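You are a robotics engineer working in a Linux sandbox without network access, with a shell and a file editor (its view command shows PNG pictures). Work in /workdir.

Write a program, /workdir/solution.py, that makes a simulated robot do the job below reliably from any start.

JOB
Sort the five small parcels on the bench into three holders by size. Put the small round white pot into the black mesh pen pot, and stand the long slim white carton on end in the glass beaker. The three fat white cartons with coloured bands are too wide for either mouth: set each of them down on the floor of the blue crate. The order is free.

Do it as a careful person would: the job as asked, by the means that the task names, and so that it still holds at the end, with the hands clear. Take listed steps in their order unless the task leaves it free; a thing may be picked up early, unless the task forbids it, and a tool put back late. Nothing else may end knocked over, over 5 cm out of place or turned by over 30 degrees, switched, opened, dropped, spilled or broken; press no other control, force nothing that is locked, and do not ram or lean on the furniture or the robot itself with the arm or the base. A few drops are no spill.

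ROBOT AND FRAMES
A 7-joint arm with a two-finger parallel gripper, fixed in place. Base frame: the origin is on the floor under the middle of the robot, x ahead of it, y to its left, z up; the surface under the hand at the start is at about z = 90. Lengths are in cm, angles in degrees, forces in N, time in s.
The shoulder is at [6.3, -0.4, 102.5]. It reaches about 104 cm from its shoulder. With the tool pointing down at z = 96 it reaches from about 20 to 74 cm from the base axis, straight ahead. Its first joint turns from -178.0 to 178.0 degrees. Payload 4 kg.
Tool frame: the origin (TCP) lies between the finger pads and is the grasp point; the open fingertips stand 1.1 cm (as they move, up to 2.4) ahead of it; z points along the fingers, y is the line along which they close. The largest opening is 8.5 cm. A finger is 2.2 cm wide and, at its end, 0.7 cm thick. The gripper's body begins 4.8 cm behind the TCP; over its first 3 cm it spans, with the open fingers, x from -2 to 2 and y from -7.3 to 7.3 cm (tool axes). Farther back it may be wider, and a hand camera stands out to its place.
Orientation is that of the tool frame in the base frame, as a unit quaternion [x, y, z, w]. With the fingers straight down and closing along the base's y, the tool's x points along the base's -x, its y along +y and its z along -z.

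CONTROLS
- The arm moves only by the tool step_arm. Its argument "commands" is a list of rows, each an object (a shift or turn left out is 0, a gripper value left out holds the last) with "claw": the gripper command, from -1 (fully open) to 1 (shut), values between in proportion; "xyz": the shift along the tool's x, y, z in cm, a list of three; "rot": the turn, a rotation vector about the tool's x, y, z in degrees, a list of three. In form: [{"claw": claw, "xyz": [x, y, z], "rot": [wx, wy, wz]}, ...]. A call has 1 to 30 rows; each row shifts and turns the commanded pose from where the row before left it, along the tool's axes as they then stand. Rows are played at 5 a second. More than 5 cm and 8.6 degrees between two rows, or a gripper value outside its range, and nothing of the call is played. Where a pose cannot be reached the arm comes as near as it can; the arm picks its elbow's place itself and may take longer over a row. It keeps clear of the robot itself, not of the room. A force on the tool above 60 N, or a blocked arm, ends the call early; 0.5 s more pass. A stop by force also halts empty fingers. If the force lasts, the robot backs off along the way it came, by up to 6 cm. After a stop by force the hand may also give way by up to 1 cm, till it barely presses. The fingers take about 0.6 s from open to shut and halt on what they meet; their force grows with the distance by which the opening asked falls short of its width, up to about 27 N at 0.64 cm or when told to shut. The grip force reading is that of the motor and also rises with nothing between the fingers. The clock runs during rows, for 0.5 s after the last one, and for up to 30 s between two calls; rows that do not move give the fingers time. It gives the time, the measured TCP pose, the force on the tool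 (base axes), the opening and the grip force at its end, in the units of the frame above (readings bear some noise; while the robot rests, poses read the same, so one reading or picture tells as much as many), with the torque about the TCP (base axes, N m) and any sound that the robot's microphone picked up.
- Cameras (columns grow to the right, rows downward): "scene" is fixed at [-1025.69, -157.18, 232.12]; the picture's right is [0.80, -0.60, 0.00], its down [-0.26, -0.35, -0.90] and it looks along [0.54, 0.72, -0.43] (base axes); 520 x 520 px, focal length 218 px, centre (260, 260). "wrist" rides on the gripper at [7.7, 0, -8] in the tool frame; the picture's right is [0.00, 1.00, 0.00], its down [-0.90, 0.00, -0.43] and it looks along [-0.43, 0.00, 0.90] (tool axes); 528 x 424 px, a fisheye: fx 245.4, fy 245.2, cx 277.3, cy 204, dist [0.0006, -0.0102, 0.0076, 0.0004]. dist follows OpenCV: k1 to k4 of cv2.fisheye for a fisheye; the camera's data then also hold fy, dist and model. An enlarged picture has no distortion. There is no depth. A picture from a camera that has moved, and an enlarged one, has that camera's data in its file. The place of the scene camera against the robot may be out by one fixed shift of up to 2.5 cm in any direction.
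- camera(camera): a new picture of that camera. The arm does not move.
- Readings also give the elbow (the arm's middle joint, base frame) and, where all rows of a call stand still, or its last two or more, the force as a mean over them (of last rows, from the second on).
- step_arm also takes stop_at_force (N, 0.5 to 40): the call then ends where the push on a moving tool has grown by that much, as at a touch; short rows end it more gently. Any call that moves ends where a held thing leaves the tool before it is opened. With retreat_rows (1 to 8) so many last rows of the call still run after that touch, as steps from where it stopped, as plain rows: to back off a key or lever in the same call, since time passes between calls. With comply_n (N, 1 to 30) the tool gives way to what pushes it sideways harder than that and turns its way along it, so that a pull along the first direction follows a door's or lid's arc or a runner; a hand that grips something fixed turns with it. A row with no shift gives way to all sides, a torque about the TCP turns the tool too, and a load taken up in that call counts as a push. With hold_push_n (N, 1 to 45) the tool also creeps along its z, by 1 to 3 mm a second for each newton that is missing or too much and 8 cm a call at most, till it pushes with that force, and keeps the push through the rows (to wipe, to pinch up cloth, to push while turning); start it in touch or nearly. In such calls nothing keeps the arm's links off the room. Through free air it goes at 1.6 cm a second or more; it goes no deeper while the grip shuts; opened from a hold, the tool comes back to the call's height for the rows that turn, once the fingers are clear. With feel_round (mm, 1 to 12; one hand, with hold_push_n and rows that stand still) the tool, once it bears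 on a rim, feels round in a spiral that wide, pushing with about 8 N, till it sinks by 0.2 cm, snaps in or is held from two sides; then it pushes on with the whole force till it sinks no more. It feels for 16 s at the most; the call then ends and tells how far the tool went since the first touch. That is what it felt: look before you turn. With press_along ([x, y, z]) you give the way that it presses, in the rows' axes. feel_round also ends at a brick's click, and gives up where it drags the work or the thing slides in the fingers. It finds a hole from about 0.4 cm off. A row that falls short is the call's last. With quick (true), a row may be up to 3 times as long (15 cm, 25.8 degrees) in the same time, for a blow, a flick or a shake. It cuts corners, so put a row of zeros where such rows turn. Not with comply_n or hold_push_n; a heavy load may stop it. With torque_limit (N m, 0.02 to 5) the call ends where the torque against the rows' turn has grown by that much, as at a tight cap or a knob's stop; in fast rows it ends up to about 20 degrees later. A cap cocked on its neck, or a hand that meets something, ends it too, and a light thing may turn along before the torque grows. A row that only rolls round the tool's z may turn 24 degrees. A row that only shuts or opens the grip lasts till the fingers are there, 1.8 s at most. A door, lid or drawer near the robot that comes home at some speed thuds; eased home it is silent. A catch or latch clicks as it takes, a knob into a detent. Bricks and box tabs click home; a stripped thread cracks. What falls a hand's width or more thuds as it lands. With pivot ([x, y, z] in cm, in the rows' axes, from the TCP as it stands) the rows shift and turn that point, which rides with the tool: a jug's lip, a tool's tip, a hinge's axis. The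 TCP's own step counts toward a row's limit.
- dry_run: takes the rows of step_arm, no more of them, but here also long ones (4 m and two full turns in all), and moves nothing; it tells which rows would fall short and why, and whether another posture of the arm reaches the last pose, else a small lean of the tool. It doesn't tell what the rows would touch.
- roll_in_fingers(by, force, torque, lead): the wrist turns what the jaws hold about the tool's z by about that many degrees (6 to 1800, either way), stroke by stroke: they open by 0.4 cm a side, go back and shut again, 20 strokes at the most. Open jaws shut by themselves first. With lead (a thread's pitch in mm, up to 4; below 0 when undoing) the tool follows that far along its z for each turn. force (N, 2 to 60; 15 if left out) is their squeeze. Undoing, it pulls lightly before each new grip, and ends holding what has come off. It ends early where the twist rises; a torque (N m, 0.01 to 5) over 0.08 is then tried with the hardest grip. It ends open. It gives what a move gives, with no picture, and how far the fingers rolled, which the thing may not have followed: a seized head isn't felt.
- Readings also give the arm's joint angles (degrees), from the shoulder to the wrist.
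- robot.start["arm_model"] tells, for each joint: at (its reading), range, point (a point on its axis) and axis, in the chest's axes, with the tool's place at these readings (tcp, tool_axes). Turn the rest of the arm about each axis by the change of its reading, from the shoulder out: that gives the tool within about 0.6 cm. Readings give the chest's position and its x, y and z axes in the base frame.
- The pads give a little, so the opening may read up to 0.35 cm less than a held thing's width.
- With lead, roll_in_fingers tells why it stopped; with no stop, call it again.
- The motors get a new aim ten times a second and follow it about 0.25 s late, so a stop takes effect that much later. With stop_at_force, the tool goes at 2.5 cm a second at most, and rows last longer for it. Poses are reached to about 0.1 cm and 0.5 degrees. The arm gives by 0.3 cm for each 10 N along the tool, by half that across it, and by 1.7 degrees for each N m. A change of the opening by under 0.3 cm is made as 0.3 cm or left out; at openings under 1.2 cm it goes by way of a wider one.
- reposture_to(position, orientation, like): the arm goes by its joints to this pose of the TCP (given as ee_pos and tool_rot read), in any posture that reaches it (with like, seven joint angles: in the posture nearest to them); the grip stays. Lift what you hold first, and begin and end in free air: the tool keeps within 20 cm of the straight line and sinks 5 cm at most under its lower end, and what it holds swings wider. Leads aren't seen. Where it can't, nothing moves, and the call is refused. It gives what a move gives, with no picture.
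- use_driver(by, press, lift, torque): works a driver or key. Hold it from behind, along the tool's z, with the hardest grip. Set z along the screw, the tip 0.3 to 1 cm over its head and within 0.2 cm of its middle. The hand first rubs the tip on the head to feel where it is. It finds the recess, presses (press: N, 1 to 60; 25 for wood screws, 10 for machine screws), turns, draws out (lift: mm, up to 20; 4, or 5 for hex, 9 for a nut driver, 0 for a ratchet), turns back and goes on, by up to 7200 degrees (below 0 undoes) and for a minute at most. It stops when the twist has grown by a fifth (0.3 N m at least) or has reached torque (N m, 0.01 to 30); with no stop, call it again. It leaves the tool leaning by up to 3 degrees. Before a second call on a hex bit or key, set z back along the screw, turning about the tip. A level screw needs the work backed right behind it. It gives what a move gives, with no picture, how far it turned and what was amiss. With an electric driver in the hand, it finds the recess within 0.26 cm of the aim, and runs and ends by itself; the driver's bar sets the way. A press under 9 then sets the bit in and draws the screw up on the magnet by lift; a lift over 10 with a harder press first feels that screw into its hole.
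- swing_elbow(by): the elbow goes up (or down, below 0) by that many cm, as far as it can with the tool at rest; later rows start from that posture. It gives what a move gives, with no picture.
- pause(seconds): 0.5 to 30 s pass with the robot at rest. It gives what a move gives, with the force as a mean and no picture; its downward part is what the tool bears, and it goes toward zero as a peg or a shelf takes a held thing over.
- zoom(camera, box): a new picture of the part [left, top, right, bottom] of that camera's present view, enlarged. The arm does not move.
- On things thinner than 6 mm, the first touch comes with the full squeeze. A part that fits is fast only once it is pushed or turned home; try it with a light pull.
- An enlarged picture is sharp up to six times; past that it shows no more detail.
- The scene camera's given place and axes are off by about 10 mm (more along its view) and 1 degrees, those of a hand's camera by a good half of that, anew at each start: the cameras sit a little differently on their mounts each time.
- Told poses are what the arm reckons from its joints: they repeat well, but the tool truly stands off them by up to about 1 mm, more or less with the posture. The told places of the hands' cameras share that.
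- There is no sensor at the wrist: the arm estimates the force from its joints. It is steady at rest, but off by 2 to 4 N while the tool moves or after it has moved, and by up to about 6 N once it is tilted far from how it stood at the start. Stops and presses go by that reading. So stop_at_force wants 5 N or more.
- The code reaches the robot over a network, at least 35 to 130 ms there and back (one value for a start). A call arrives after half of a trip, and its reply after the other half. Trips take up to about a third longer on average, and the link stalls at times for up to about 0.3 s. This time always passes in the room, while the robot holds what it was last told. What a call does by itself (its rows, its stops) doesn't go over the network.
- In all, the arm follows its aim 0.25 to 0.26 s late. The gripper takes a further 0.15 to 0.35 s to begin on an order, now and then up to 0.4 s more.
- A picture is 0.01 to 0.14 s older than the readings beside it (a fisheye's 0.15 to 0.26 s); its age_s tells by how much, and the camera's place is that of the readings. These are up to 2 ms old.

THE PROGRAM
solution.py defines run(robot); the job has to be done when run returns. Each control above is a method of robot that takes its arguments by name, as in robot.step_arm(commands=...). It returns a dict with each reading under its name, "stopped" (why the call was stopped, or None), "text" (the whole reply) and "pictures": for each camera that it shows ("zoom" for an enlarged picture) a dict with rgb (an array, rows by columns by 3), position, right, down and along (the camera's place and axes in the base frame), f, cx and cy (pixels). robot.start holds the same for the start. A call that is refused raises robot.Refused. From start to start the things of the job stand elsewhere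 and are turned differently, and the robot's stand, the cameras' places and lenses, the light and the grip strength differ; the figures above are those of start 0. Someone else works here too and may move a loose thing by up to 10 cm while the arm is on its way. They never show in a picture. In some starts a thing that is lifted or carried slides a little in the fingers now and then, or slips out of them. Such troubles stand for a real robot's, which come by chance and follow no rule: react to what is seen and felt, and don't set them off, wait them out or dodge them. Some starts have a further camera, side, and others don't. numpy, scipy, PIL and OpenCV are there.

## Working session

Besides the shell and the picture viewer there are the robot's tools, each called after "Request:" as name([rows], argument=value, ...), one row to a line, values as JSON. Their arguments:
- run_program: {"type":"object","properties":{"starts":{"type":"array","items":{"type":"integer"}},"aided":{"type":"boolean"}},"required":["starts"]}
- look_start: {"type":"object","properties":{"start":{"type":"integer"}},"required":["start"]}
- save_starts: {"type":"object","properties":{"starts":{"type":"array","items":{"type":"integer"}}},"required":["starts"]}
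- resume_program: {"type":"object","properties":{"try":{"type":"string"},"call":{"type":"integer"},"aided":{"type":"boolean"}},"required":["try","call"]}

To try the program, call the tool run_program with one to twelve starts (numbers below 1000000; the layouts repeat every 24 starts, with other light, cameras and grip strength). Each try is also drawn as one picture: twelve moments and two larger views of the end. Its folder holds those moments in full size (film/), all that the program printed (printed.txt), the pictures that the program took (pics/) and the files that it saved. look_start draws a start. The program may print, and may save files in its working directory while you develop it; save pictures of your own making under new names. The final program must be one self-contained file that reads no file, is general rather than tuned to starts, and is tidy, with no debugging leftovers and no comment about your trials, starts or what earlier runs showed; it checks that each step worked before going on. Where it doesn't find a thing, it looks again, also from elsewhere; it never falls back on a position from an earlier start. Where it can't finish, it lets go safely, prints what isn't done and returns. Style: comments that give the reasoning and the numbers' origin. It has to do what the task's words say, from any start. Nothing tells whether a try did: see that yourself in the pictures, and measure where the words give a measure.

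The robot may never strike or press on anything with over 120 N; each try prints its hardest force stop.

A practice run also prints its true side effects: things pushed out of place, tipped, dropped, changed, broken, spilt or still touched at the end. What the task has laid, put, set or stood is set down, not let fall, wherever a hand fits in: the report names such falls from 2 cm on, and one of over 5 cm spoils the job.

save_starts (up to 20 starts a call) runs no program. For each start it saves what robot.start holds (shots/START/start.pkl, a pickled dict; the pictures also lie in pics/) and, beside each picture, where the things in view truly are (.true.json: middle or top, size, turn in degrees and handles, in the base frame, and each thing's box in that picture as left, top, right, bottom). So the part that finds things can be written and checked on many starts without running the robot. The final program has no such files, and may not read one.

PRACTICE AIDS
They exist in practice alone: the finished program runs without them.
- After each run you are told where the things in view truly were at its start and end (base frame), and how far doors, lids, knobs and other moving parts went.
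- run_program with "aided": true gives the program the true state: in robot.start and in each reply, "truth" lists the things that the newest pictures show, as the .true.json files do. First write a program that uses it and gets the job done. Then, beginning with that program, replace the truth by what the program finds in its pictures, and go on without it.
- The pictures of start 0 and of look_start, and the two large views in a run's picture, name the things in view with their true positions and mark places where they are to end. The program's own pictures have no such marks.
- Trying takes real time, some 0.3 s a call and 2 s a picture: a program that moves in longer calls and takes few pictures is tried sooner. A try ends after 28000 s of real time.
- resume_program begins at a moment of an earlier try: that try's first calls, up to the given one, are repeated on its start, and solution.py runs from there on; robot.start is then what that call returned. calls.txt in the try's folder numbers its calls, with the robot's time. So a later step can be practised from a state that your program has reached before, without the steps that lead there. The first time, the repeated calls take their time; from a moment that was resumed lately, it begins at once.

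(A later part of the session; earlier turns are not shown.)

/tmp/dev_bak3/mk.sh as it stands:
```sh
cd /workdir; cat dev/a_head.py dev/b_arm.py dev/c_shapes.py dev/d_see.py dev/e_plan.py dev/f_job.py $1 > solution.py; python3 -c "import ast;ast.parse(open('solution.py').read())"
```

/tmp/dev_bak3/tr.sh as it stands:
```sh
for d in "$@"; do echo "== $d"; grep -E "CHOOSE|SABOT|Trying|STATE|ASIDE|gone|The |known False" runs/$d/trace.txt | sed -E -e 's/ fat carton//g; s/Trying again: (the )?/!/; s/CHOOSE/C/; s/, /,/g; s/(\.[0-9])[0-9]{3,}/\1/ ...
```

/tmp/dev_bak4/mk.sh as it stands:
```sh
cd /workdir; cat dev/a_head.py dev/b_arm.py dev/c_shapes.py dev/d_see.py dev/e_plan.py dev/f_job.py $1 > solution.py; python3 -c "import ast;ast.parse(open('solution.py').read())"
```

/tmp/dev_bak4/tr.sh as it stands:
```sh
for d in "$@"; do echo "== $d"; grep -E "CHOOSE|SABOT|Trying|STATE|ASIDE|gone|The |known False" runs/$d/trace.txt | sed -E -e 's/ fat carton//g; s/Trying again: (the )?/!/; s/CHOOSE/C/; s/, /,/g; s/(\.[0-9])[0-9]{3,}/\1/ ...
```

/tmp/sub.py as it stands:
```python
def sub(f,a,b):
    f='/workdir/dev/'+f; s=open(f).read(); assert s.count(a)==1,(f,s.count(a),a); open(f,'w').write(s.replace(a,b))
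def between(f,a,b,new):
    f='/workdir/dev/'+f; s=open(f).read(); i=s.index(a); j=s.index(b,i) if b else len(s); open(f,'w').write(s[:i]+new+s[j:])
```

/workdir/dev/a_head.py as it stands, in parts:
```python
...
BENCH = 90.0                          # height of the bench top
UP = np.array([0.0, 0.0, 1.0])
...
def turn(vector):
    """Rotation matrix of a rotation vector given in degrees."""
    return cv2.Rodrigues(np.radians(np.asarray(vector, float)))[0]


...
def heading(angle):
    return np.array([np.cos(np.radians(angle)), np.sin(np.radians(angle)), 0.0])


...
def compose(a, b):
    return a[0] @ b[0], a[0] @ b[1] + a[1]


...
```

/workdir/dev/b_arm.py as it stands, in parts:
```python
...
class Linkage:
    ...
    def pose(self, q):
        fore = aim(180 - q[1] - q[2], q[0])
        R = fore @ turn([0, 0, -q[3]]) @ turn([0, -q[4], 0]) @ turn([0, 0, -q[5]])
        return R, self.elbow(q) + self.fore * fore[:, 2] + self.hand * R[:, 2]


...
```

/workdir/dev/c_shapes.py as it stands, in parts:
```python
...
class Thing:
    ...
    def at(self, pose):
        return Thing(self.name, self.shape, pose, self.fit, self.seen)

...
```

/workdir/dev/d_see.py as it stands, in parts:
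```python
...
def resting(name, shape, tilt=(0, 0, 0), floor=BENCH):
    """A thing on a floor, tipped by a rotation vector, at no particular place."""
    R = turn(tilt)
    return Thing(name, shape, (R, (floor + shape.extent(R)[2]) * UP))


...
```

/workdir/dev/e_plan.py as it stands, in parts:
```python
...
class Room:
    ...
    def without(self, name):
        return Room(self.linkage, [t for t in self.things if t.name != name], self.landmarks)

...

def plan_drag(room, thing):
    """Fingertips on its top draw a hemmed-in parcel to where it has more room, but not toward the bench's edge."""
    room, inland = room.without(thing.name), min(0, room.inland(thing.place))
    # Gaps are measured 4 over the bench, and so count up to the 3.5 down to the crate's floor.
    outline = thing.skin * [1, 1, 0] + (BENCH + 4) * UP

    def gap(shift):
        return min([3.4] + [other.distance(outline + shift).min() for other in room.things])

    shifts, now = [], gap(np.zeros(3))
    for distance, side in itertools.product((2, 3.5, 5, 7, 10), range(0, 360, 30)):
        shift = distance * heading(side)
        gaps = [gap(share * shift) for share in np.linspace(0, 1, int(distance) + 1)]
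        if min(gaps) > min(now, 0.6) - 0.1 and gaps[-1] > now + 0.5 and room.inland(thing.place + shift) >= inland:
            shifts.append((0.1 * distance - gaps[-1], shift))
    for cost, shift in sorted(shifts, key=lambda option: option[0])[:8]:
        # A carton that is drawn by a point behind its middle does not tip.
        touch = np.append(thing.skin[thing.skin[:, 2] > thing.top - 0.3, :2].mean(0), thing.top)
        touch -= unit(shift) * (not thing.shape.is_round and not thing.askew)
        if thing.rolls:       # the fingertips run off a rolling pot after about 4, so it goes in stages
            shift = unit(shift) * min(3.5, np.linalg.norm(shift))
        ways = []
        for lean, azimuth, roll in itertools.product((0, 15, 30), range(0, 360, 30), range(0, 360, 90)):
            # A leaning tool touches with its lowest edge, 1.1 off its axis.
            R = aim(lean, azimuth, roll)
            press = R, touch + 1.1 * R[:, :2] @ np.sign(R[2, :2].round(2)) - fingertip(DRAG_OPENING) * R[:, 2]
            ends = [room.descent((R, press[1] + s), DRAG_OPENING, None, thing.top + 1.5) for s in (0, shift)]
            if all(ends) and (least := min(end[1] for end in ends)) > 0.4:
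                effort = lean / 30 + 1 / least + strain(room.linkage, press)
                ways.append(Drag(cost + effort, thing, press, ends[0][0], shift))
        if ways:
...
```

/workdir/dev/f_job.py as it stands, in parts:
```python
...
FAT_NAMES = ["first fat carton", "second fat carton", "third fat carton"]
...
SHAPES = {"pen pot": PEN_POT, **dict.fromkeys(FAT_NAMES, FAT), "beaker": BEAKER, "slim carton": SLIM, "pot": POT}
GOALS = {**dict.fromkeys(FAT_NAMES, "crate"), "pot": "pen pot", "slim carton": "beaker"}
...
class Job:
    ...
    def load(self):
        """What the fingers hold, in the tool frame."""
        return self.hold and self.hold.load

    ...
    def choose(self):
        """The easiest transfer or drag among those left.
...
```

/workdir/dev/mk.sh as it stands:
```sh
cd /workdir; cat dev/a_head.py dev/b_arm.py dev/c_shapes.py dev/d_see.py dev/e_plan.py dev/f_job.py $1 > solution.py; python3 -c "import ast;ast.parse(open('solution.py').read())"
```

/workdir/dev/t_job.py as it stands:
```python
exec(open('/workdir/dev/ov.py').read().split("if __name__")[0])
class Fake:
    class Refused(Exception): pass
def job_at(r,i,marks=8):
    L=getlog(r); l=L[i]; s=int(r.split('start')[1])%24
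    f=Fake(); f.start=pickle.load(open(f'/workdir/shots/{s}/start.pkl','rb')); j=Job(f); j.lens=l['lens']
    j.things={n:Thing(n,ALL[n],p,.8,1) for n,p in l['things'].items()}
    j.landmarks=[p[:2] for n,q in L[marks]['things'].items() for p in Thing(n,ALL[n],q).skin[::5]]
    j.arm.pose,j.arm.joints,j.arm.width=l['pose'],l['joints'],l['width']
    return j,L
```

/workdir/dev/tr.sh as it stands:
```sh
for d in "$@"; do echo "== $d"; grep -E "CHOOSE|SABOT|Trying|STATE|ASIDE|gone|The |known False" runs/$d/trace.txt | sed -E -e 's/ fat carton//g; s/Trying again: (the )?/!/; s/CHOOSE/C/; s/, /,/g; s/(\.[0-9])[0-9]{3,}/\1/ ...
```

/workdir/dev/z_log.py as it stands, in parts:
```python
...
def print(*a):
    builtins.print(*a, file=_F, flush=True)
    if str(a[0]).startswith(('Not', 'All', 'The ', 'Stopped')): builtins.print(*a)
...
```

```bash
cd /workdir; export OMP_NUM_THREADS=1 OPENBLAS_NUM_THREADS=1; cp -r dev /tmp/dev_bak5; cat > /tmp/e1.py <<'E'
exec(open('/tmp/sub.py').read())
between('e_plan.py','def plan_drag(room, thing):','    for cost, shift in sorted(shifts','''def plan_drag(room, thing):
    """Fingertips on its top draw a parcel to more room or easier reach, but not toward the bench's edge."""
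    room, inland = room.without(thing.name), min(0, room.inland(thing.place))
    # Gaps are measured 4 over the bench, and so count up to the 3.5 down to the crate's floor.
    outline = thing.skin * [1, 1, 0] + (BENCH + 4) * UP

    def gap(shift):
        return min([3.4] + [other.distance(outline + shift).min() for other in room.things])

    def ease(shift):
        # From 24 to 68 off the shoulder the tool can point straight down, turned any way.
        reach = np.linalg.norm((thing.place + shift - room.linkage.shoulder)[:2])
        return gap(shift) - 0.3 * max(0, 24 - reach, reach - 68)

    shifts, now = [], ease(np.zeros(3))
    for distance, side in itertools.product((2, 3.5, 5, 7, 10), range(0, 360, 30)):
        shift = distance * heading(side)
        gaps = [gap(share * shift) for share in np.linspace(0, 1, int(distance) + 1)]
        if min(gaps) > min(gaps[0], 0.6) - 0.1 and ease(shift) > now + 0.5 and room.inland(thing.place + shift) >= inland:
            shifts.append((0.1 * distance - ease(shift), shift))
''')
sub('e_plan.py','''        if min(gaps) > min(gaps[0], 0.6) - 0.1 and ease(shift) > now + 0.5 and room.inland(thing.place + shift) >= inland:
''','''        free = min(gaps) > min(gaps[0], 0.6) - 0.1 and room.inland(thing.place + shift) >= inland
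        if free and ease(shift) > now + 0.5:
''')
sub('e_plan.py','itertools.product((0, 15, 30), range(0, 360, 30), range(0, 360, 90))','itertools.product((0, 15, 30, 45), range(0, 360, 30), range(0, 360, 90))')
E
python3 /tmp/e1.py; sh dev/mk.sh; head -20 dev/ov.py
cat > /tmp/t2.py <<'E'
exec(open('/workdir/dev/t_job.py').read())
import sys,time
rng=np.random.default_rng(int(sys.argv[1]))
runs=['024_start62','024_start64','024_start59']
import glob
runs=[r.split('/')[-1] for r in sorted(glob.glob('/workdir/runs/024_start*'))]
res=collections.Counter()
for k in range(int(sys.argv[2])):
    r=runs[k%len(runs)]
    j,L=job_at(r,8)
    for n in FAT_NAMES+['pot','slim carton']: j.things.pop(n,None)
    name,tilt=[('slim carton',(0,0,0)),('slim carton',(90,0,0)),('pot',(90,0,0)),('pot',(0,0,0)),('pot',(180,0,0))][k%5]
    cup=j.things[GOALS[name]]
    while True:
        t=resting(name,SHAPES[name],tilt)
        p=cup.place*[1,1,0]+rng.uniform(5,16)*heading(rng.uniform(0,360))
        t=t.at((turn(rng.uniform(0,360)*UP)@t.pose[0],t.place*UP+p))
        if j.room.inland(t.place)>0 and min(o.distance(t.skin).min() for o in j.things.values())>.05: break
    j.things[name]=t; steps=[]; p0=t.place.copy()
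    for it in range(10):
        t=j.things[name]
        pl=j.choose()
        if pl is None: steps.append('NONE'); break
        if isinstance(pl,Drag):
            j.setbacks[name,Drag]+=1; steps.append(('drag',pl.shift.round(1)[:2].tolist(),round(np.degrees(np.arccos(-pl.press[0][2,2]))))); j.things[name]=t.at((t.pose[0],t.place+pl.shift))
        elif pl.plan_put==j.into_holder: steps.append('ok'); break
        else: steps.append('bench'); j.things[name]=t.at(compose(pl.put.pose,pl.grip.load.pose))
    res[name,tilt,steps[-1] if isinstance(steps[-1],str) else 'loop']+=1
    if steps!=['ok'] and steps!=['bench','ok']: print(r,name,tilt,p0.round(1),steps,flush=True)
print(res)
E
(timeout 550 python3 /tmp/t2.py 1 100 > /tmp/o1.txt 2>&1 &  timeout 550 python3 /tmp/t2.py 2 100 > /tmp/o2.txt 2>&1; wait); cat /tmp/o1.txt /tmp/o2.txt | cut -c1-220
```

```text
import sys,pickle,glob
for f in('a_head','b_arm','c_shapes','d_see','e_plan','f_job'): exec(open(f'/workdir/dev/{f}.py').read())
np.set_printoptions(precision=2,suppress=True,linewidth=180)
ALL={**SHAPES,'crate':CRATE,'instrument':INSTRUMENT}
import os
def getlog(r):
    p=glob.glob(f'/workdir/runs/{r}/log.pkl')[0]; log=pickle.load(open(p,'rb'))
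    if 'lens' not in log[0]:
        c='/tmp/lens_'+p.split('/')[-2]
        if not os.path.exists(c):
            told=told_lens(log[0]['pic'],log[0]['pose'])
            pickle.dump(calibrate([View(l['pic'],l['pose'],l['width'],told) for l in log[:7]],told)[0],open(c,'wb'))
        lens=pickle.load(open(c,'rb'))
        for l in log: l['lens']=lens
    return log
def view(l): return View(l['pic'],l['pose'],l['width'],l['lens'])
def draw(l,on=True,zoom=1,crop=None,extra=()):
    v=view(l); im=cv2.resize(v.rgb,None,fx=zoom,fy=zoom,interpolation=cv2.INTER_CUBIC)
    T=[(Thing(n,ALL[n],p),(255,255,0)) for n,p in l['things'].items()]
    if l['load']: T+=[(Thing('l',ALL[l['load'][0]],compose(l['pose'],l['load'][k])),c) for k,c in((1,(255,0,0)),(2,(0,255,0)))]
024_start59 pot (90, 0, 0) [97.1  4.4 92.4] [('drag', [-3.0, 1.7], 45), ('drag', [-3.0, 1.7], 45), ('drag', [-3.0, 1.7], 45), ('drag', [-3.0, 1.7], 30), 'bench', 'ok']
024_start134 slim carton (0, 0, 0) [79.2 -8.4 92. ] [('drag', [-6.1, 3.5], 15), 'ok']
024_start60 pot (90, 0, 0) [82.3 -5.4 92.4] [('drag', [-3.0, 1.7], 30), 'bench', 'ok']
024_start134 pot (90, 0, 0) [88.6 -7.4 92.4] [('drag', [-3.0, 1.7], 45), 'ok']
024_start62 slim carton (0, 0, 0) [79.5 -9.9 92. ] [('drag', [-6.1, 3.5], 45), 'ok']
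024_start64 pot (90, 0, 0) [87.7 29.2 92.4] [('drag', [-3.0, -1.8], 45), ('drag', [-3.0, -1.8], 30), ('drag', [-3.0, -1.8], 30), 'bench', 'ok']
024_start134 pot (180, 0, 0) [92.6 10.6 92.6] ['NONE']
024_start62 pot (90, 0, 0) [84.4 14.5 92.4] [('drag', [-3.5, 0.0], 30), ('drag', [-3.5, 0.0], 30), 'bench', 'ok']
024_start105 slim carton (0, 0, 0) [88.9 18.7 92. ] [('drag', [-10.0, 0.0], 45), ('drag', [-7.0, 0.0], 30), 'bench', 'ok']
024_start59 pot (0, 0, 0) [89.4  3.6 92.6] [('drag', [-5.0, 8.7], 45), 'ok']
024_start59 pot (180, 0, 0) [82.1  7.1 92.6] [('drag', [-3.5, 6.1], 30), 'bench', 'ok']
024_start62 pot (90, 0, 0) [90.4 10.3 92.4] ['NONE']
024_start64 pot (0, 0, 0) [95.1 25.1 92.6] ['NONE']
024_start60 pot (90, 0, 0) [86.  16.2 92.4] ['bench', 'bench', 'ok']
024_start105 slim carton (0, 0, 0) [84.5 12.9 92. ] [('drag', [-10.0, 0.0], 30), 'ok']
024_start62 pot (180, 0, 0) [93.9  7.6 92.6] ['NONE']
Counter({('slim carton', (0, 0, 0), 'ok'): 20, ('slim carton', (90, 0, 0), 'ok'): 20, ('pot', (90, 0, 0), 'ok'): 19, ('pot', (0, 0, 0), 'ok'): 19, ('pot', (180, 0, 0), 'ok'): 18, ('pot', (180, 0, 0), 'NONE'): 2, ('pot', 
024_start59 pot (90, 0, 0) [81.9 -4.3 92.4] [('drag', [-3.0, -1.8], 30), ('drag', [-3.5, 0.0], 15), 'bench', 'ok']
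024_start62 pot (180, 0, 0) [87.  13.6 92.6] [('drag', [-8.7, 5.0], 30), 'bench', 'ok']
024_start134 pot (90, 0, 0) [94.5  5.1 92.4] [('drag', [-1.8, -3.0], 45), ('drag', [-3.0, -1.8], 45), ('drag', [-3.0, -1.8], 30), ('drag', [-3.5, 0.0], 30), ('drag', [-3.5, 0.0], 30), 'bench', 'ok']
024_start62 slim carton (0, 0, 0) [83.3 -2.2 92. ] [('drag', [-10.0, 0.0], 30), 'ok']
024_start59 pot (180, 0, 0) [87.8  7.6 92.6] [('drag', [-8.7, 5.0], 45), 'bench', 'ok']
024_start59 slim carton (0, 0, 0) [85.4 15.9 92. ] [('drag', [-10.0, 0.0], 30), ('drag', [-2.0, 0.0], 15), 'bench', 'ok']
024_start62 pot (90, 0, 0) [93.8 -1.5 92.4] [('drag', [-3.0, -1.8], 45), ('drag', [-3.5, 0.0], 30), ('drag', [-3.5, 0.0], 30), ('drag', [-3.5, 0.0], 30), 'bench', 'ok']
024_start64 pot (0, 0, 0) [94.3 20.3 92.6] ['NONE']
024_start105 slim carton (0, 0, 0) [87.7 19.9 92. ] [('drag', [-10.0, 0.0], 45), ('drag', [-7.0, 0.0], 15), 'ok']
024_start59 pot (90, 0, 0) [92.8  8.8 92.4] [('drag', [-3.5, 0.0], 45), 'bench', 'bench', 'ok']
024_start62 pot (180, 0, 0) [87.  13.4 92.6] [('drag', [-8.7, 5.0], 30), 'bench', 'ok']
024_start134 pot (90, 0, 0) [83.7  0.4 92.4] [('drag', [-3.5, 0.0], 30), 'bench', 'ok']
024_start59 pot (0, 0, 0) [82.2  8.5 92.6] [('drag', [-8.7, 5.0], 30), 'ok']
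024_start59 pot (180, 0, 0) [82.4 -0.7 92.6] [('drag', [-5.0, -8.7], 45), 'bench', 'ok']
024_start134 pot (180, 0, 0) [86.7 13.3 92.6] [('drag', [-8.7, 5.0], 45), 'bench', 'ok']
024_start134 slim carton (0, 0, 0) [87.2 -6.4 92. ] [('drag', [-10.0, 0.0], 30), 'ok']
024_start64 pot (180, 0, 0) [97.7 25.  92.6] ['NONE']
024_start59 pot (90, 0, 0) [89.4  4.7 92.4] [('drag', [-1.7, 3.0], 45), ('drag', [-3.0, 1.7], 45), ('drag', [-3.0, 1.7], 30), ('drag', [-3.0, 1.7], 30), ('drag', [-3.5, 0.0], 15), 'bench', 'ok']
024_start134 pot (90, 0, 0) [82.7 -5.3 92.4] [('drag', [-3.5, 0.0], 30), 'bench', 'bench', 'ok']
024_start64 pot (90, 0, 0) [88.4 30.  92.4] [('drag', [-3.0, -1.8], 45), ('drag', [-3.0, -1.8], 30), 'bench', 'ok']
024_start62 pot (90, 0, 0) [89.8 14.4 92.4] [('drag', [-3.0, 1.7], 45), ('drag', [-3.5, 0.0], 30), 'bench', 'ok']
024_start64 pot (0, 0, 0) [97.5 21.7 92.6] ['NONE']
024_start60 pot (90, 0, 0) [89.9  8.2 92.4] [('drag', [-3.0, 1.7], 45), 'bench', 'bench', 'ok']
024_start105 slim carton (0, 0, 0) [89.  17.4 92. ] [('drag', [-10.0, 0.0], 45), ('drag', [-7.0, 0.0], 30), 'bench', 'ok']
024_start59 pot (90, 0, 0) [82.2 -2.8 92.4] [('drag', [-3.0, -1.8], 30), 'ok']
Counter({('slim carton', (0, 0, 0), 'ok'): 20, ('slim carton', (90, 0, 0), 'ok'): 20, ('pot', (90, 0, 0), 'ok'): 20, ('pot', (180, 0, 0), 'ok'): 19, ('pot', (0, 0, 0), 'ok'): 18, ('pot', (0, 0, 0), 'NONE'): 2, ('pot', (1
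```

```bash
cd /workdir; sed -i 's/^SABOTAGE = .*/SABOTAGE = None; MAXDROPS = 3/' dev/z_log.py; sh dev/mk.sh dev/z_log.py; grep -n -E "camera" runs/024_start62/calls.txt | sed -n 64,70p | cut -c1-150; ls runs | tail -12
```

```text
250:250 385.6 s camera
254:254 395.3 s camera
260:260 406.6 s camera
263:263 409.8 s camera
266:266 412.9 s camera
270:270 422.6 s camera
279:279 443.1 s camera
023_start130
023_start131
023_start132
023_start133
023_start134
023_start135
024_start105
024_start134
024_start59
024_start60
024_start62
024_start64
```

Request:
resume_program(try="024_start62", call=266, aided=true)

```text
start 62: the program ran to its end; ended at 964 s after 355 calls; force stops 0; side effects: none; picture: runs/025_start62/film.png
truly, at the start (base frame, cm): weighing pot middle [65.9, 4.8, 92.6], turned -86.0 degrees; pen pot middle [84.1, 7.3, 94.9], turned -2.0 degrees; tube cap box middle [58.3, -0.2, 92.0], turned 17.0 degrees; beaker middle [85.7, -13.6, 95.5], turned -103.0 degrees; sealing ring box middle [49.4, 24.3, 94.2], turned 159.0 degrees; incoming sample crate top [48.0, 48.7, 90.5], turned 0.0 degrees; lens tissue box middle [37.9, 21.2, 94.2], turned 161.0 degrees; syringe filter box middle [34.3, -14.3, 94.2], turned -63.0 degrees
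truly, at the end (base frame, cm): weighing pot middle [85.1, 8.3, 93.0], turned -79.0 degrees; pen pot middle [85.5, 8.0, 94.9], turned -7.0 degrees; tube cap box middle [85.7, -13.6, 95.4], turned 80.0 degrees; beaker middle [85.7, -13.6, 95.5], turned -103.0 degrees; sealing ring box middle [42.1, 48.6, 94.7], turned -90.0 degrees; incoming sample crate top [48.0, 48.7, 90.5], turned 0.0 degrees; lens tissue box middle [53.8, 37.8, 94.7], turned -180.0 degrees; syringe filter box middle [42.2, 37.8, 94.7], turned 90.0 degrees
Not done: pot
```

```bash
cd /workdir; sh dev/tr.sh 025_start62; grep -n -E "TRUTH|STOP|CHOOSE" runs/025_start62/trace.txt | cut -c1-170
```

```text
== 025_start62
C 0.1s ('first',[0,0,0,3.6,6,4.2],0.8,8.4,'holder')
C 0.1s ('second',[0,0,0,3.6,6,4.2],0.9,7.7,'holder')
C 0.0s ('third',[0,0,0,3.6,6,4.2],0.8,7.7,'holder')
C 0.4s ('DRAG','slim carton',array([-10.,  0.,  0.]))|STATE 8s []
C 0.1s ('slim carton',[50,0,0.5,1.6,4,5],8.3,6.4,'holder')|!fingers met something at the slim carton.|STATE 10s []
C 0.1s ('slim carton',[50,180,0.5,1.6,4,5],9.1,6.4,'holder')|!fingers met something at the slim carton.|STATE 9s []
C 0.1s ('slim carton',[55,0,0.5,1.6,4,5],9.3,6.4,'holder')|!fingers met something at the slim carton.|STATE 10s []
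C 0.1s ('slim carton',[55,180,0.5,1.6,4,5],9.6,6.4,'holder')|!fingers met something at the slim carton.|STATE 10s []
C 0.1s ('slim carton',[50,0,0.5,1.6,4,5],11.3,6.4,'holder')|!fingers met something at the slim carton.|STATE 10s []
C 0.1s ('slim carton',[50,180,0.5,1.6,4,5],12.1,6.4,'holder')|!fingers met something at the slim carton.|STATE 9s []
C 0.2s ('slim carton',[55,0,0.5,1.6,4,5],12.3,6.4,'holder')|!fingers met something at the slim carton.|STATE 9s []
C 0.1s ('slim carton',[55,180,0.5,1.6,4,5],12.6,6.4,'holder')|!fingers met something at the slim carton.|STATE 9s []
C 0.1s ('slim carton',[50,0,0.5,1.6,4,5],14.3,6.4,'holder')
C 0.0s None
C 0.0s None|STATE MISMATCH pot [84.8   8.11 92.62] 180 0.51 [85.1,8.3,93] 0|
44:CHOOSE 0.1s ('first fat carton', [0.0, 0.0, 0.0, 3.6, 6.0, 4.2], 0.8, 8.4, 'holder')
72:CHOOSE 0.1s ('second fat carton', [0.0, 0.0, 0.0, 3.6, 6.0, 4.2], 0.9, 7.7, 'holder')
101:CHOOSE 0.0s ('third fat carton', [0.0, 0.0, 0.0, 3.6, 6.0, 4.2], 0.8, 7.7, 'holder')
126:CHOOSE 0.4s ('DRAG', 'slim carton', array([-10.,   0.,   0.]))
132:      TRUTH weighing pot [84.2, 8.0, 93.0] -76.0 -> [83.8, 8.3, 93.0] tilt 0 [90.4, 95.7]
133:      TRUTH pen pot [84.1, 7.8, 94.9] -4.0 -> [83.7, 8.1, 94.9] tilt 0 [90.0, 99.8]
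134:      TRUTH tube cap box [86.3, -1.6, 92.0] -168.0 -> [76.8, -1.5, 92.0] tilt 0 [90.0, 94.0]
142:CHOOSE 0.1s ('slim carton', [50.0, 0.0, 0.5, 1.6, 4.0, 5.0], 8.3, 6.4, 'holder')
147:      STOP step_arm stopped in row 7: the force on the tool changed by as much as was asked; the commanded pose now lies on the row's line, as far along as the tool g
157:CHOOSE 0.1s ('slim carton', [50.0, 180.0, 0.5, 1.6, 4.0, 5.0], 9.1, 6.4, 'holder')
162:      STOP step_arm stopped in row 7: the force on the tool changed by as much as was asked; the commanded pose now lies on the row's line, as far along as the tool g
172:CHOOSE 0.1s ('slim carton', [55.0, 0.0, 0.5, 1.6, 4.0, 5.0], 9.3, 6.4, 'holder')
174:      TRUTH pen pot [83.9, 8.1, 94.9] -7.0 -> [84.1, 8.1, 94.9] tilt 0 [90.0, 99.8]
187:CHOOSE 0.1s ('slim carton', [55.0, 180.0, 0.5, 1.6, 4.0, 5.0], 9.6, 6.4, 'holder')
189:      TRUTH weighing pot [84.2, 8.3, 93.0] -80.0 -> [84.4, 8.3, 93.0] tilt 0 [90.4, 95.7]
190:      TRUTH pen pot [84.1, 8.1, 94.9] -8.0 -> [84.5, 8.1, 94.9] tilt 0 [90.0, 99.8]
196:      TRUTH weighing pot [84.4, 8.3, 93.1] -80.0 -> [84.3, 8.2, 93.0] tilt 0 [90.4, 95.7]
204:CHOOSE 0.1s ('slim carton', [50.0, 0.0, 0.5, 1.6, 4.0, 5.0], 11.3, 6.4, 'holder')
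209:      TRUTH weighing pot [84.3, 8.2, 93.0] -79.0 -> [84.5, 8.3, 93.0] tilt 0 [90.4, 95.7]
210:      TRUTH pen pot [84.4, 8.0, 94.9] -7.0 -> [84.6, 8.0, 94.9] tilt 0 [90.0, 99.8]
220:CHOOSE 0.1s ('slim carton', [50.0, 180.0, 0.5, 1.6, 4.0, 5.0], 12.1, 6.4, 'holder')
225:      STOP step_arm stopped in row 7: the force on the tool changed by as much as was asked; the commanded pose now lies on the row's line, as far along as the tool g
228:      TRUTH weighing pot [84.5, 8.4, 93.1] -80.0 -> [84.4, 8.3, 93.0] tilt 0 [90.4, 95.7]
236:CHOOSE 0.2s ('slim carton', [55.0, 0.0, 0.5, 1.6, 4.0, 5.0], 12.3, 6.4, 'holder')
238:      TRUTH weighing pot [84.4, 8.3, 93.0] -80.0 -> [84.6, 8.3, 93.0] tilt 0 [90.4, 95.7]
239:      TRUTH pen pot [84.6, 8.1, 94.9] -8.0 -> [84.9, 8.0, 94.9] tilt 0 [90.0, 99.8]
252:CHOOSE 0.1s ('slim carton', [55.0, 180.0, 0.5, 1.6, 4.0, 5.0], 12.6, 6.4, 'holder')
254:      TRUTH weighing pot [84.6, 8.3, 93.0] -80.0 -> [84.8, 8.2, 93.0] tilt 0 [90.4, 95.7]
255:      TRUTH pen pot [84.9, 8.0, 94.9] -8.0 -> [85.1, 7.9, 94.9] tilt 0 [90.0, 99.8]
264:      STOP step_arm stopped in row 8: the force on the tool changed by as much as was asked; the commanded pose now lies on the row's line, as far along as the tool g
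274:CHOOSE 0.1s ('slim carton', [50.0, 0.0, 0.5, 1.6, 4.0, 5.0], 14.3, 6.4, 'holder')
298:      TRUTH tube cap box [85.7, -13.6, 97.2] 80.0 -> [85.7, -13.6, 95.4] tilt 90 [90.4, 100.4]
304:CHOOSE 0.0s None
320:CHOOSE 0.0s None
```

```bash
cd /workdir; sed -n '1,45p;126,160p' runs/025_start62/trace.txt | cut -c1-230 | grep -v "^  look"
```

```text
   first fat carton: [53.97 38.39 94.75] fit 0.88 seen 3.4 err [0.07 0.09 0.05] up [0. 0. 1.]
   second fat carton: [42.3  38.38 94.75] fit 0.81 seen 3.5 err [0.1  0.08 0.05] up [0. 0. 1.]
   third fat carton: [41.98 48.68 94.75] fit 0.78 seen 2.6 err [ 0.08 -0.02  0.05] up [0. 0. 1.]
   beaker: [ 86.01 -13.64  95.5 ] fit 0.61 seen 5.5 err [ 0.31 -0.04  0.  ] up [0. 0. 1.]
   slim carton: [86.4  -1.59 92.  ] fit 0.69 seen 6.0 err [0.1  0.01 0.  ] up [0. 0. 1.]
  chart 18.9s [('instrument', array([ 87.07,  50.18, 105.5 ]), np.float64(0.88), None), ('crate', array([48.41, 48.78, 93.45]), np.float64(0.78), None)]
   instrument: [ 87.06  50.29 105.5 ] fit 0.79 seen 3.0 err None up [0. 0. 1.]
   crate: [48.15 49.22 93.45] fit 0.81 seen 7.2 err None up [0. 0. 1.]
   first fat carton: [53.92 38.46 94.75] fit 0.90 seen 6.7 err [0.02 0.16 0.05] up [0. 0. 1.]
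   second fat carton: [42.26 38.39 94.75] fit 0.84 seen 5.9 err [0.06 0.09 0.05] up [0. 0. 1.]
   third fat carton: [41.96 48.79 94.75] fit 0.76 seen 5.5 err [0.06 0.09 0.05] up [0. 0. 1.]
   beaker: [ 86.   -13.63  95.5 ] fit 0.64 seen 8.2 err [ 0.3  -0.03  0.  ] up [0. 0. 1.]
   slim carton: [86.36 -1.59 92.  ] fit 0.68 seen 9.0 err [0.06 0.01 0.  ] up [0. 0. 1.]
  chart 3.7s [('instrument', array([ 87.06,  50.29, 105.5 ]), np.float64(0.79), None), ('crate', array([48.15, 49.22, 93.45]), np.float64(0.81), None)]
   instrument: [ 87.06  50.26 105.5 ] fit 0.78 seen 4.1 err None up [0. 0. 1.]
   crate: [48.13 49.17 93.45] fit 0.79 seen 10.0 err None up [0. 0. 1.]
   first fat carton: [53.88 38.43 94.75] fit 0.91 seen 10.0 err [-0.02  0.13  0.05] up [0. 0. 1.]
   second fat carton: [42.23 38.38 94.75] fit 0.87 seen 8.7 err [0.03 0.08 0.05] up [0. 0. 1.]
   third fat carton: [41.92 48.75 94.75] fit 0.79 seen 7.9 err [0.02 0.05 0.05] up [0. 0. 1.]
   beaker: [ 85.99 -13.66  95.5 ] fit 0.63 seen 12.8 err [ 0.29 -0.06  0.  ] up [0. 0. 1.]
   slim carton: [86.32 -1.61 92.  ] fit 0.65 seen 13.3 err [ 0.02 -0.01  0.  ] up [0. 0. 1.]
  chart 5.4s [('instrument', array([ 87.06,  50.26, 105.5 ]), np.float64(0.78), None), ('crate', array([48.13, 49.17, 93.45]), np.float64(0.79), None)]
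lens [ 7.34  0.03 -7.49] [-19.8  -20.13  88.03]
CHOOSE 0.1s ('first fat carton', [0.0, 0.0, 0.0, 3.6, 6.0, 4.2], 0.8, 8.4, 'holder')
  open_to 8.40 -> 8.47 f 0.1
CHOOSE 0.4s ('DRAG', 'slim carton', array([-10.,   0.,   0.]))
  open_to 1.50 -> 1.48 f 0.1
   beaker: [ 85.44 -13.7   95.5 ] fit 0.57 seen 1.0 err [-0.26 -0.1   0.  ] up [0. 0. 1.]
   slim carton: [86.23 -1.62 92.  ] fit 0.93 seen 0.5 err [-0.07 -0.02  0.  ] up [0. 0. 1.]
  lower to [87.17 -1.85 96.87] short 0.03 off [ 0.04 -0.13  0.03] F [-0.2, 0.4, 2.5]
      TRUTH weighing pot [84.2, 8.0, 93.0] -76.0 -> [83.8, 8.3, 93.0] tilt 0 [90.4, 95.7]
      TRUTH pen pot [84.1, 7.8, 94.9] -4.0 -> [83.7, 8.1, 94.9] tilt 0 [90.0, 99.8]
      TRUTH tube cap box [86.3, -1.6, 92.0] -168.0 -> [76.8, -1.5, 92.0] tilt 0 [90.0, 94.0]
  open_to 8.50 -> 8.53 f 0.0
   beaker: [ 85.83 -13.9   95.5 ] fit 0.64 seen 3.0 err [ 0.13 -0.3   0.  ] up [0. 0. 1.]
   slim carton: [76.79 -1.56 92.  ] fit 0.95 seen 2.5 err [ 0.09 -0.06  0.  ] up [0. 0. 1.]
  STATE 8s []
CHOOSE 0.1s ('slim carton', [50.0, 0.0, 0.5, 1.6, 4.0, 5.0], 8.3, 6.4, 'holder')
  open_to 6.40 -> 6.45 f 0.0
   beaker: [ 86.1  -13.81  95.5 ] fit 0.69 seen 0.7 err [ 0.4  -0.21  0.  ] up [0. 0. 1.]
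   slim carton: [76.76 -1.59 92.  ] fit 0.78 seen 1.0 err [ 0.06 -0.09  0.  ] up [0. 0. 1.]
      STOP step_arm stopped in row 7: the force on the tool changed by as much as was asked; the commanded pose now lies on the row's line, as far along as the tool got [75.82, 3.17, 98.45] [-1.4, -0.6, 4.3] 6.45
  lower to [75.76  3.17 97.53] short 0.95 off [0.01 0.01 0.95] F [-1.6, -0.8, 5.8]
Trying again: the fingers met something at the slim carton.
  open_to 8.50 -> 8.53 f 0.1
   beaker: [ 85.94 -13.81  95.5 ] fit 0.60 seen 3.0 err [ 0.24 -0.21  0.  ] up [0. 0. 1.]
   slim carton: [76.81 -1.53 92.  ] fit 0.83 seen 2.9 err [ 0.11 -0.03  0.  ] up [0. 0. 1.]
  STATE 10s []
CHOOSE 0.1s ('slim carton', [50.0, 180.0, 0.5, 1.6, 4.0, 5.0], 9.1, 6.4, 'holder')
  open_to 6.40 -> 6.45 f 0.0
   beaker: [ 85.84 -13.88  95.5 ] fit 0.65 seen 0.9 err [ 0.14 -0.28  0.  ] up [0. 0. 1.]
```

```bash
cd /workdir; cat dev/c_shapes.py
```

```text
# ---------------------------------------------------------------- shapes

def strip(a, b, step):
    """Points spread along a line, short of its ends, and the line's direction at each."""
    a, b = np.array(a, float), np.array(b, float)
    count = int(np.clip(np.linalg.norm(b - a) / step, 2, 24))
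    share = (np.arange(count) + 0.5) / count
    return a + share[:, None] * (b - a), np.tile(unit(b - a), (count, 1))


def joined(parts):
    return [np.concatenate(column) for column in zip(*parts)]


def block_distance(excess):
    """Signed distance from a block, given how far a point lies beyond each pair of faces."""
    return np.linalg.norm(np.maximum(excess, 0), axis=-1) + np.minimum(excess.max(-1), 0)


class Box:
    """A box round its middle, with a printed band along its top's +y edge or a hollow inside."""
    is_round = False
    see_through = False

    def __init__(self, size, band=0.0, wall=0.0):
        self.half, self.band, self.wall = np.array(size) / 2, band, wall
        x, y, z = self.half
        lines = [((-x, y - band, z), (x, y - band, z))] if band else []
        for a, b in itertools.product((-1, 1), repeat=2):
            lines += [((-x, a * y, b * z), (x, a * y, b * z)), ((a * x, -y, b * z), (a * x, y, b * z)),
                      ((a * x, b * y, -z), (a * x, b * y, z))]
        for a in (-1, 1) if wall else ():
            lines += [((wall - x, a * (y - wall), z), (x - wall, a * (y - wall), z)),
                      ((a * (x - wall), wall - y, z), (a * (x - wall), y - wall, z))]
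        self.lines = joined(strip(a, b, 0.5) for a, b in lines)

    def edges(self, eye):
        """Points on its edges and their directions; a box has the same ones for every eye."""
        return self.lines

    def extent(self, R):
        """Half the size along the axes of a frame into which R turns it."""
        return np.abs(R) @ self.half

    def distance(self, points):
        excess = np.abs(points) - self.half
        distance = block_distance(excess)
        if self.wall:
            hollow = excess + self.wall
            hollow[..., 2] = HOLDER_FLOOR - self.half[2] - points[..., 2]
            distance = np.maximum(distance, -block_distance(hollow))
        return distance


class Round:
    """Cylinders (radius, height) stacked along z, round their middle; with a bore, a cup."""
    is_round = True
    band = 0.0

    def __init__(self, steps, bore=0.0):
        radii, heights = np.array(steps).T
        self.half = np.array([radii.max(), radii.max(), heights.sum() / 2])
        levels = np.cumsum([0, *heights]) - self.half[2]
        self.steps = list(zip(radii, levels, levels[1:]))
        self.bore, self.see_through = bore, bore > 0
        ring = np.array([heading(a) for a in range(0, 360, 10)])
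        self.rings = [(r * ring + z * UP, np.cross(UP, ring)) for r, *ends in self.steps for z in ends]

    def edges(self, eye):
        """The rings, and the lines along which the walls turn away from the eye."""
        walls = []
        for r, low, high in self.steps:
            if np.hypot(eye[0], eye[1]) > 1.5 * r:
                spread = np.degrees(np.arccos(r / np.hypot(eye[0], eye[1])))
                feet = [r * heading(bearing(eye) + side * spread) for side in (-1, 1)]
                walls += [strip(foot + low * UP, foot + high * UP, 0.5) for foot in feet]
        return joined(self.rings + walls)

    def extent(self, R):
        return np.hypot(R[:, 0], R[:, 1]) * self.half[0] + np.abs(R[:, 2]) * self.half[2]

    def distance(self, points):
        radius, z = np.hypot(points[..., 0], points[..., 1]), points[..., 2]
        distance = np.min([block_distance(np.stack([radius - r, np.maximum(low - z, z - high)], -1))
                           for r, low, high in self.steps], axis=0)
        if self.bore:
            hollow = np.stack([radius - self.bore, HOLDER_FLOOR - self.half[2] - z], -1)
            distance = np.maximum(distance, -block_distance(hollow))
        return distance


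# Sizes of the things, measured on calibrated close-ups.
HOLDER_FLOOR = 0.5      # the floors of the crate and the cups lie this far over the bench
CAP_HEIGHT = 1.65
FAT = Box((8.0, 6.0, 8.5), band=1.0)
SLIM = Box((4.0, 10.0, 4.0), band=1.7)
POT = Round([(2.38, 3.6), (1.75, CAP_HEIGHT)])
PEN_POT = Round([(4.0, 9.8)], bore=3.7)
BEAKER = Round([(4.02, 11.0)], bore=3.75)
CRATE = Box((25.9, 35.9, 6.9), wall=0.7)
INSTRUMENT = Box((35.8, 39.8, 28.6))    # the tall dark instrument behind the crate ...
INSTRUMENT_FEET = 1.2                   # ... and its feet


@functools.lru_cache(maxsize=None)
def skin_of(shape):
    """Points along all edges of a shape."""
    eyes = [100 * heading(a) for a in (0, 45, 90, 135)]
    return np.unique(np.concatenate([shape.edges(eye)[0] for eye in eyes]), axis=0)


class Thing:
    """A shape at a pose. fit and seen tell how well the pictures bore it out (see refine)."""

    def __init__(self, name, shape, pose, fit=0.0, seen=0.0):
        self.name, self.shape, self.pose, self.fit, self.seen = name, shape, pose, fit, seen
        self.place = pose[1]

    def at(self, pose):
        return Thing(self.name, self.shape, pose, self.fit, self.seen)

    def distance(self, points):
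        return self.shape.distance((points - self.place) @ self.pose[0])

    def skin(self):
        return carry(self.pose, skin_of(self.shape))

    @property
    def upright(self):
        return self.pose[0][2, 2] > 0.9

    @property
    def rolls(self):
        return self.shape.is_round and abs(self.pose[0][2, 2]) < 0.5

    @property
    def askew(self):
        """Whether it leans on something or lies on it."""
        return np.abs(self.pose[0][2]).max() < 0.99 or self.bottom > BENCH + HOLDER_FLOOR + 1

    @property
    def stance(self):
        """The way of resting flat, as a turn of its own axes, that is nearest to its present one."""
        tilts = (0, 0, 0), (180, 0, 0), (90, 0, 0), (-90, 0, 0), (0, 90, 0), (0, -90, 0)
        return max(map(turn, tilts), key=lambda R: R[2] @ self.pose[0][2])

    @property
    def top(self):
        return self.skin[:, 2].max()

    @property
    def bottom(self):
        return self.skin[:, 2].min()


def fingertip(width):
    """How far the fingertips stand ahead of the TCP: they swing on 5.75 cm links, 1.1 cm when open."""
    return np.sqrt(5.75 ** 2 - (width / 2 - 0.57) ** 2) - 3.3


@functools.lru_cache(maxsize=None)
def hand_balls(width):
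    """The hand and wrist as balls (centres in the tool frame, radii), measured on side views."""
    y, tip = width / 2, fingertip(width)
    knuckle, pin = (y + 2.55, tip - 5.1), (y + 0.75, tip - 4.45)
    crank = 6.2 - 0.01 * (8.5 - width) ** 2, -8.7 + 0.27 * (8.5 - width)
    bars = [((0, 0, -14.5), (0, 0, -29), 4.0), ((0, 0, -31), (0, 0, -31), 6.0),     # wrist
            ((0, -2.2, -8.7), (0, 2.2, -8.7), 2.4), ((0, 0, -12), (0, 0, -12), 4.0),  # palm
            ((8.1, 0, -9), (8.1, 0, -9), 2.2), ((4, 0, -11), (7, 0, -9.7), 1.2),     # camera, bracket
            ((6, -3, -15.5), (6, 3, -15.5), 2.3), ((-3.8, 0, -10.8), (-3.8, 0, -12.4), 2.2)]  # other fittings
    for s in (-1, 1):
        bars += [((1.2 * s, -1.6, -6), (1.2 * s, 1.6, -6), 0.9)]     # palm's face
        bars += [((x, s * (y + 0.35), tip - 0.3), (x, s * (y + 0.35), tip - 3.5), 0.36) for x in (-0.8, 0, 0.8)]
        for x in (-1, 1):
            bars += [((0.45 * x, s * (y + 1.1), tip - 0.9), (0.45 * x, s * (y + 1.1), tip - 3.9), 0.35),    # rib
                     ((0.3 * x, s * (y + 1.4), tip - 4.3), (0.3 * x, s * (y + 2.3), tip - 4.8), 0.5),       # its foot
                     ((0.9 * x, s * knuckle[0], knuckle[1]), (0.9 * x, s * crank[0], crank[1]), 0.65),      # outer link
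                     ((0.9 * x, s * pin[0], pin[1]), (1.4 * x, s * 1.3, -7.75), 0.65)]                      # inner link
    centres = [np.linspace(a, b, int(np.linalg.norm(np.subtract(a, b)) / r * 1.2) + 2) for a, b, r in bars]
    return np.concatenate(centres), np.repeat([bar[2] for bar in bars], [len(c) for c in centres])
```

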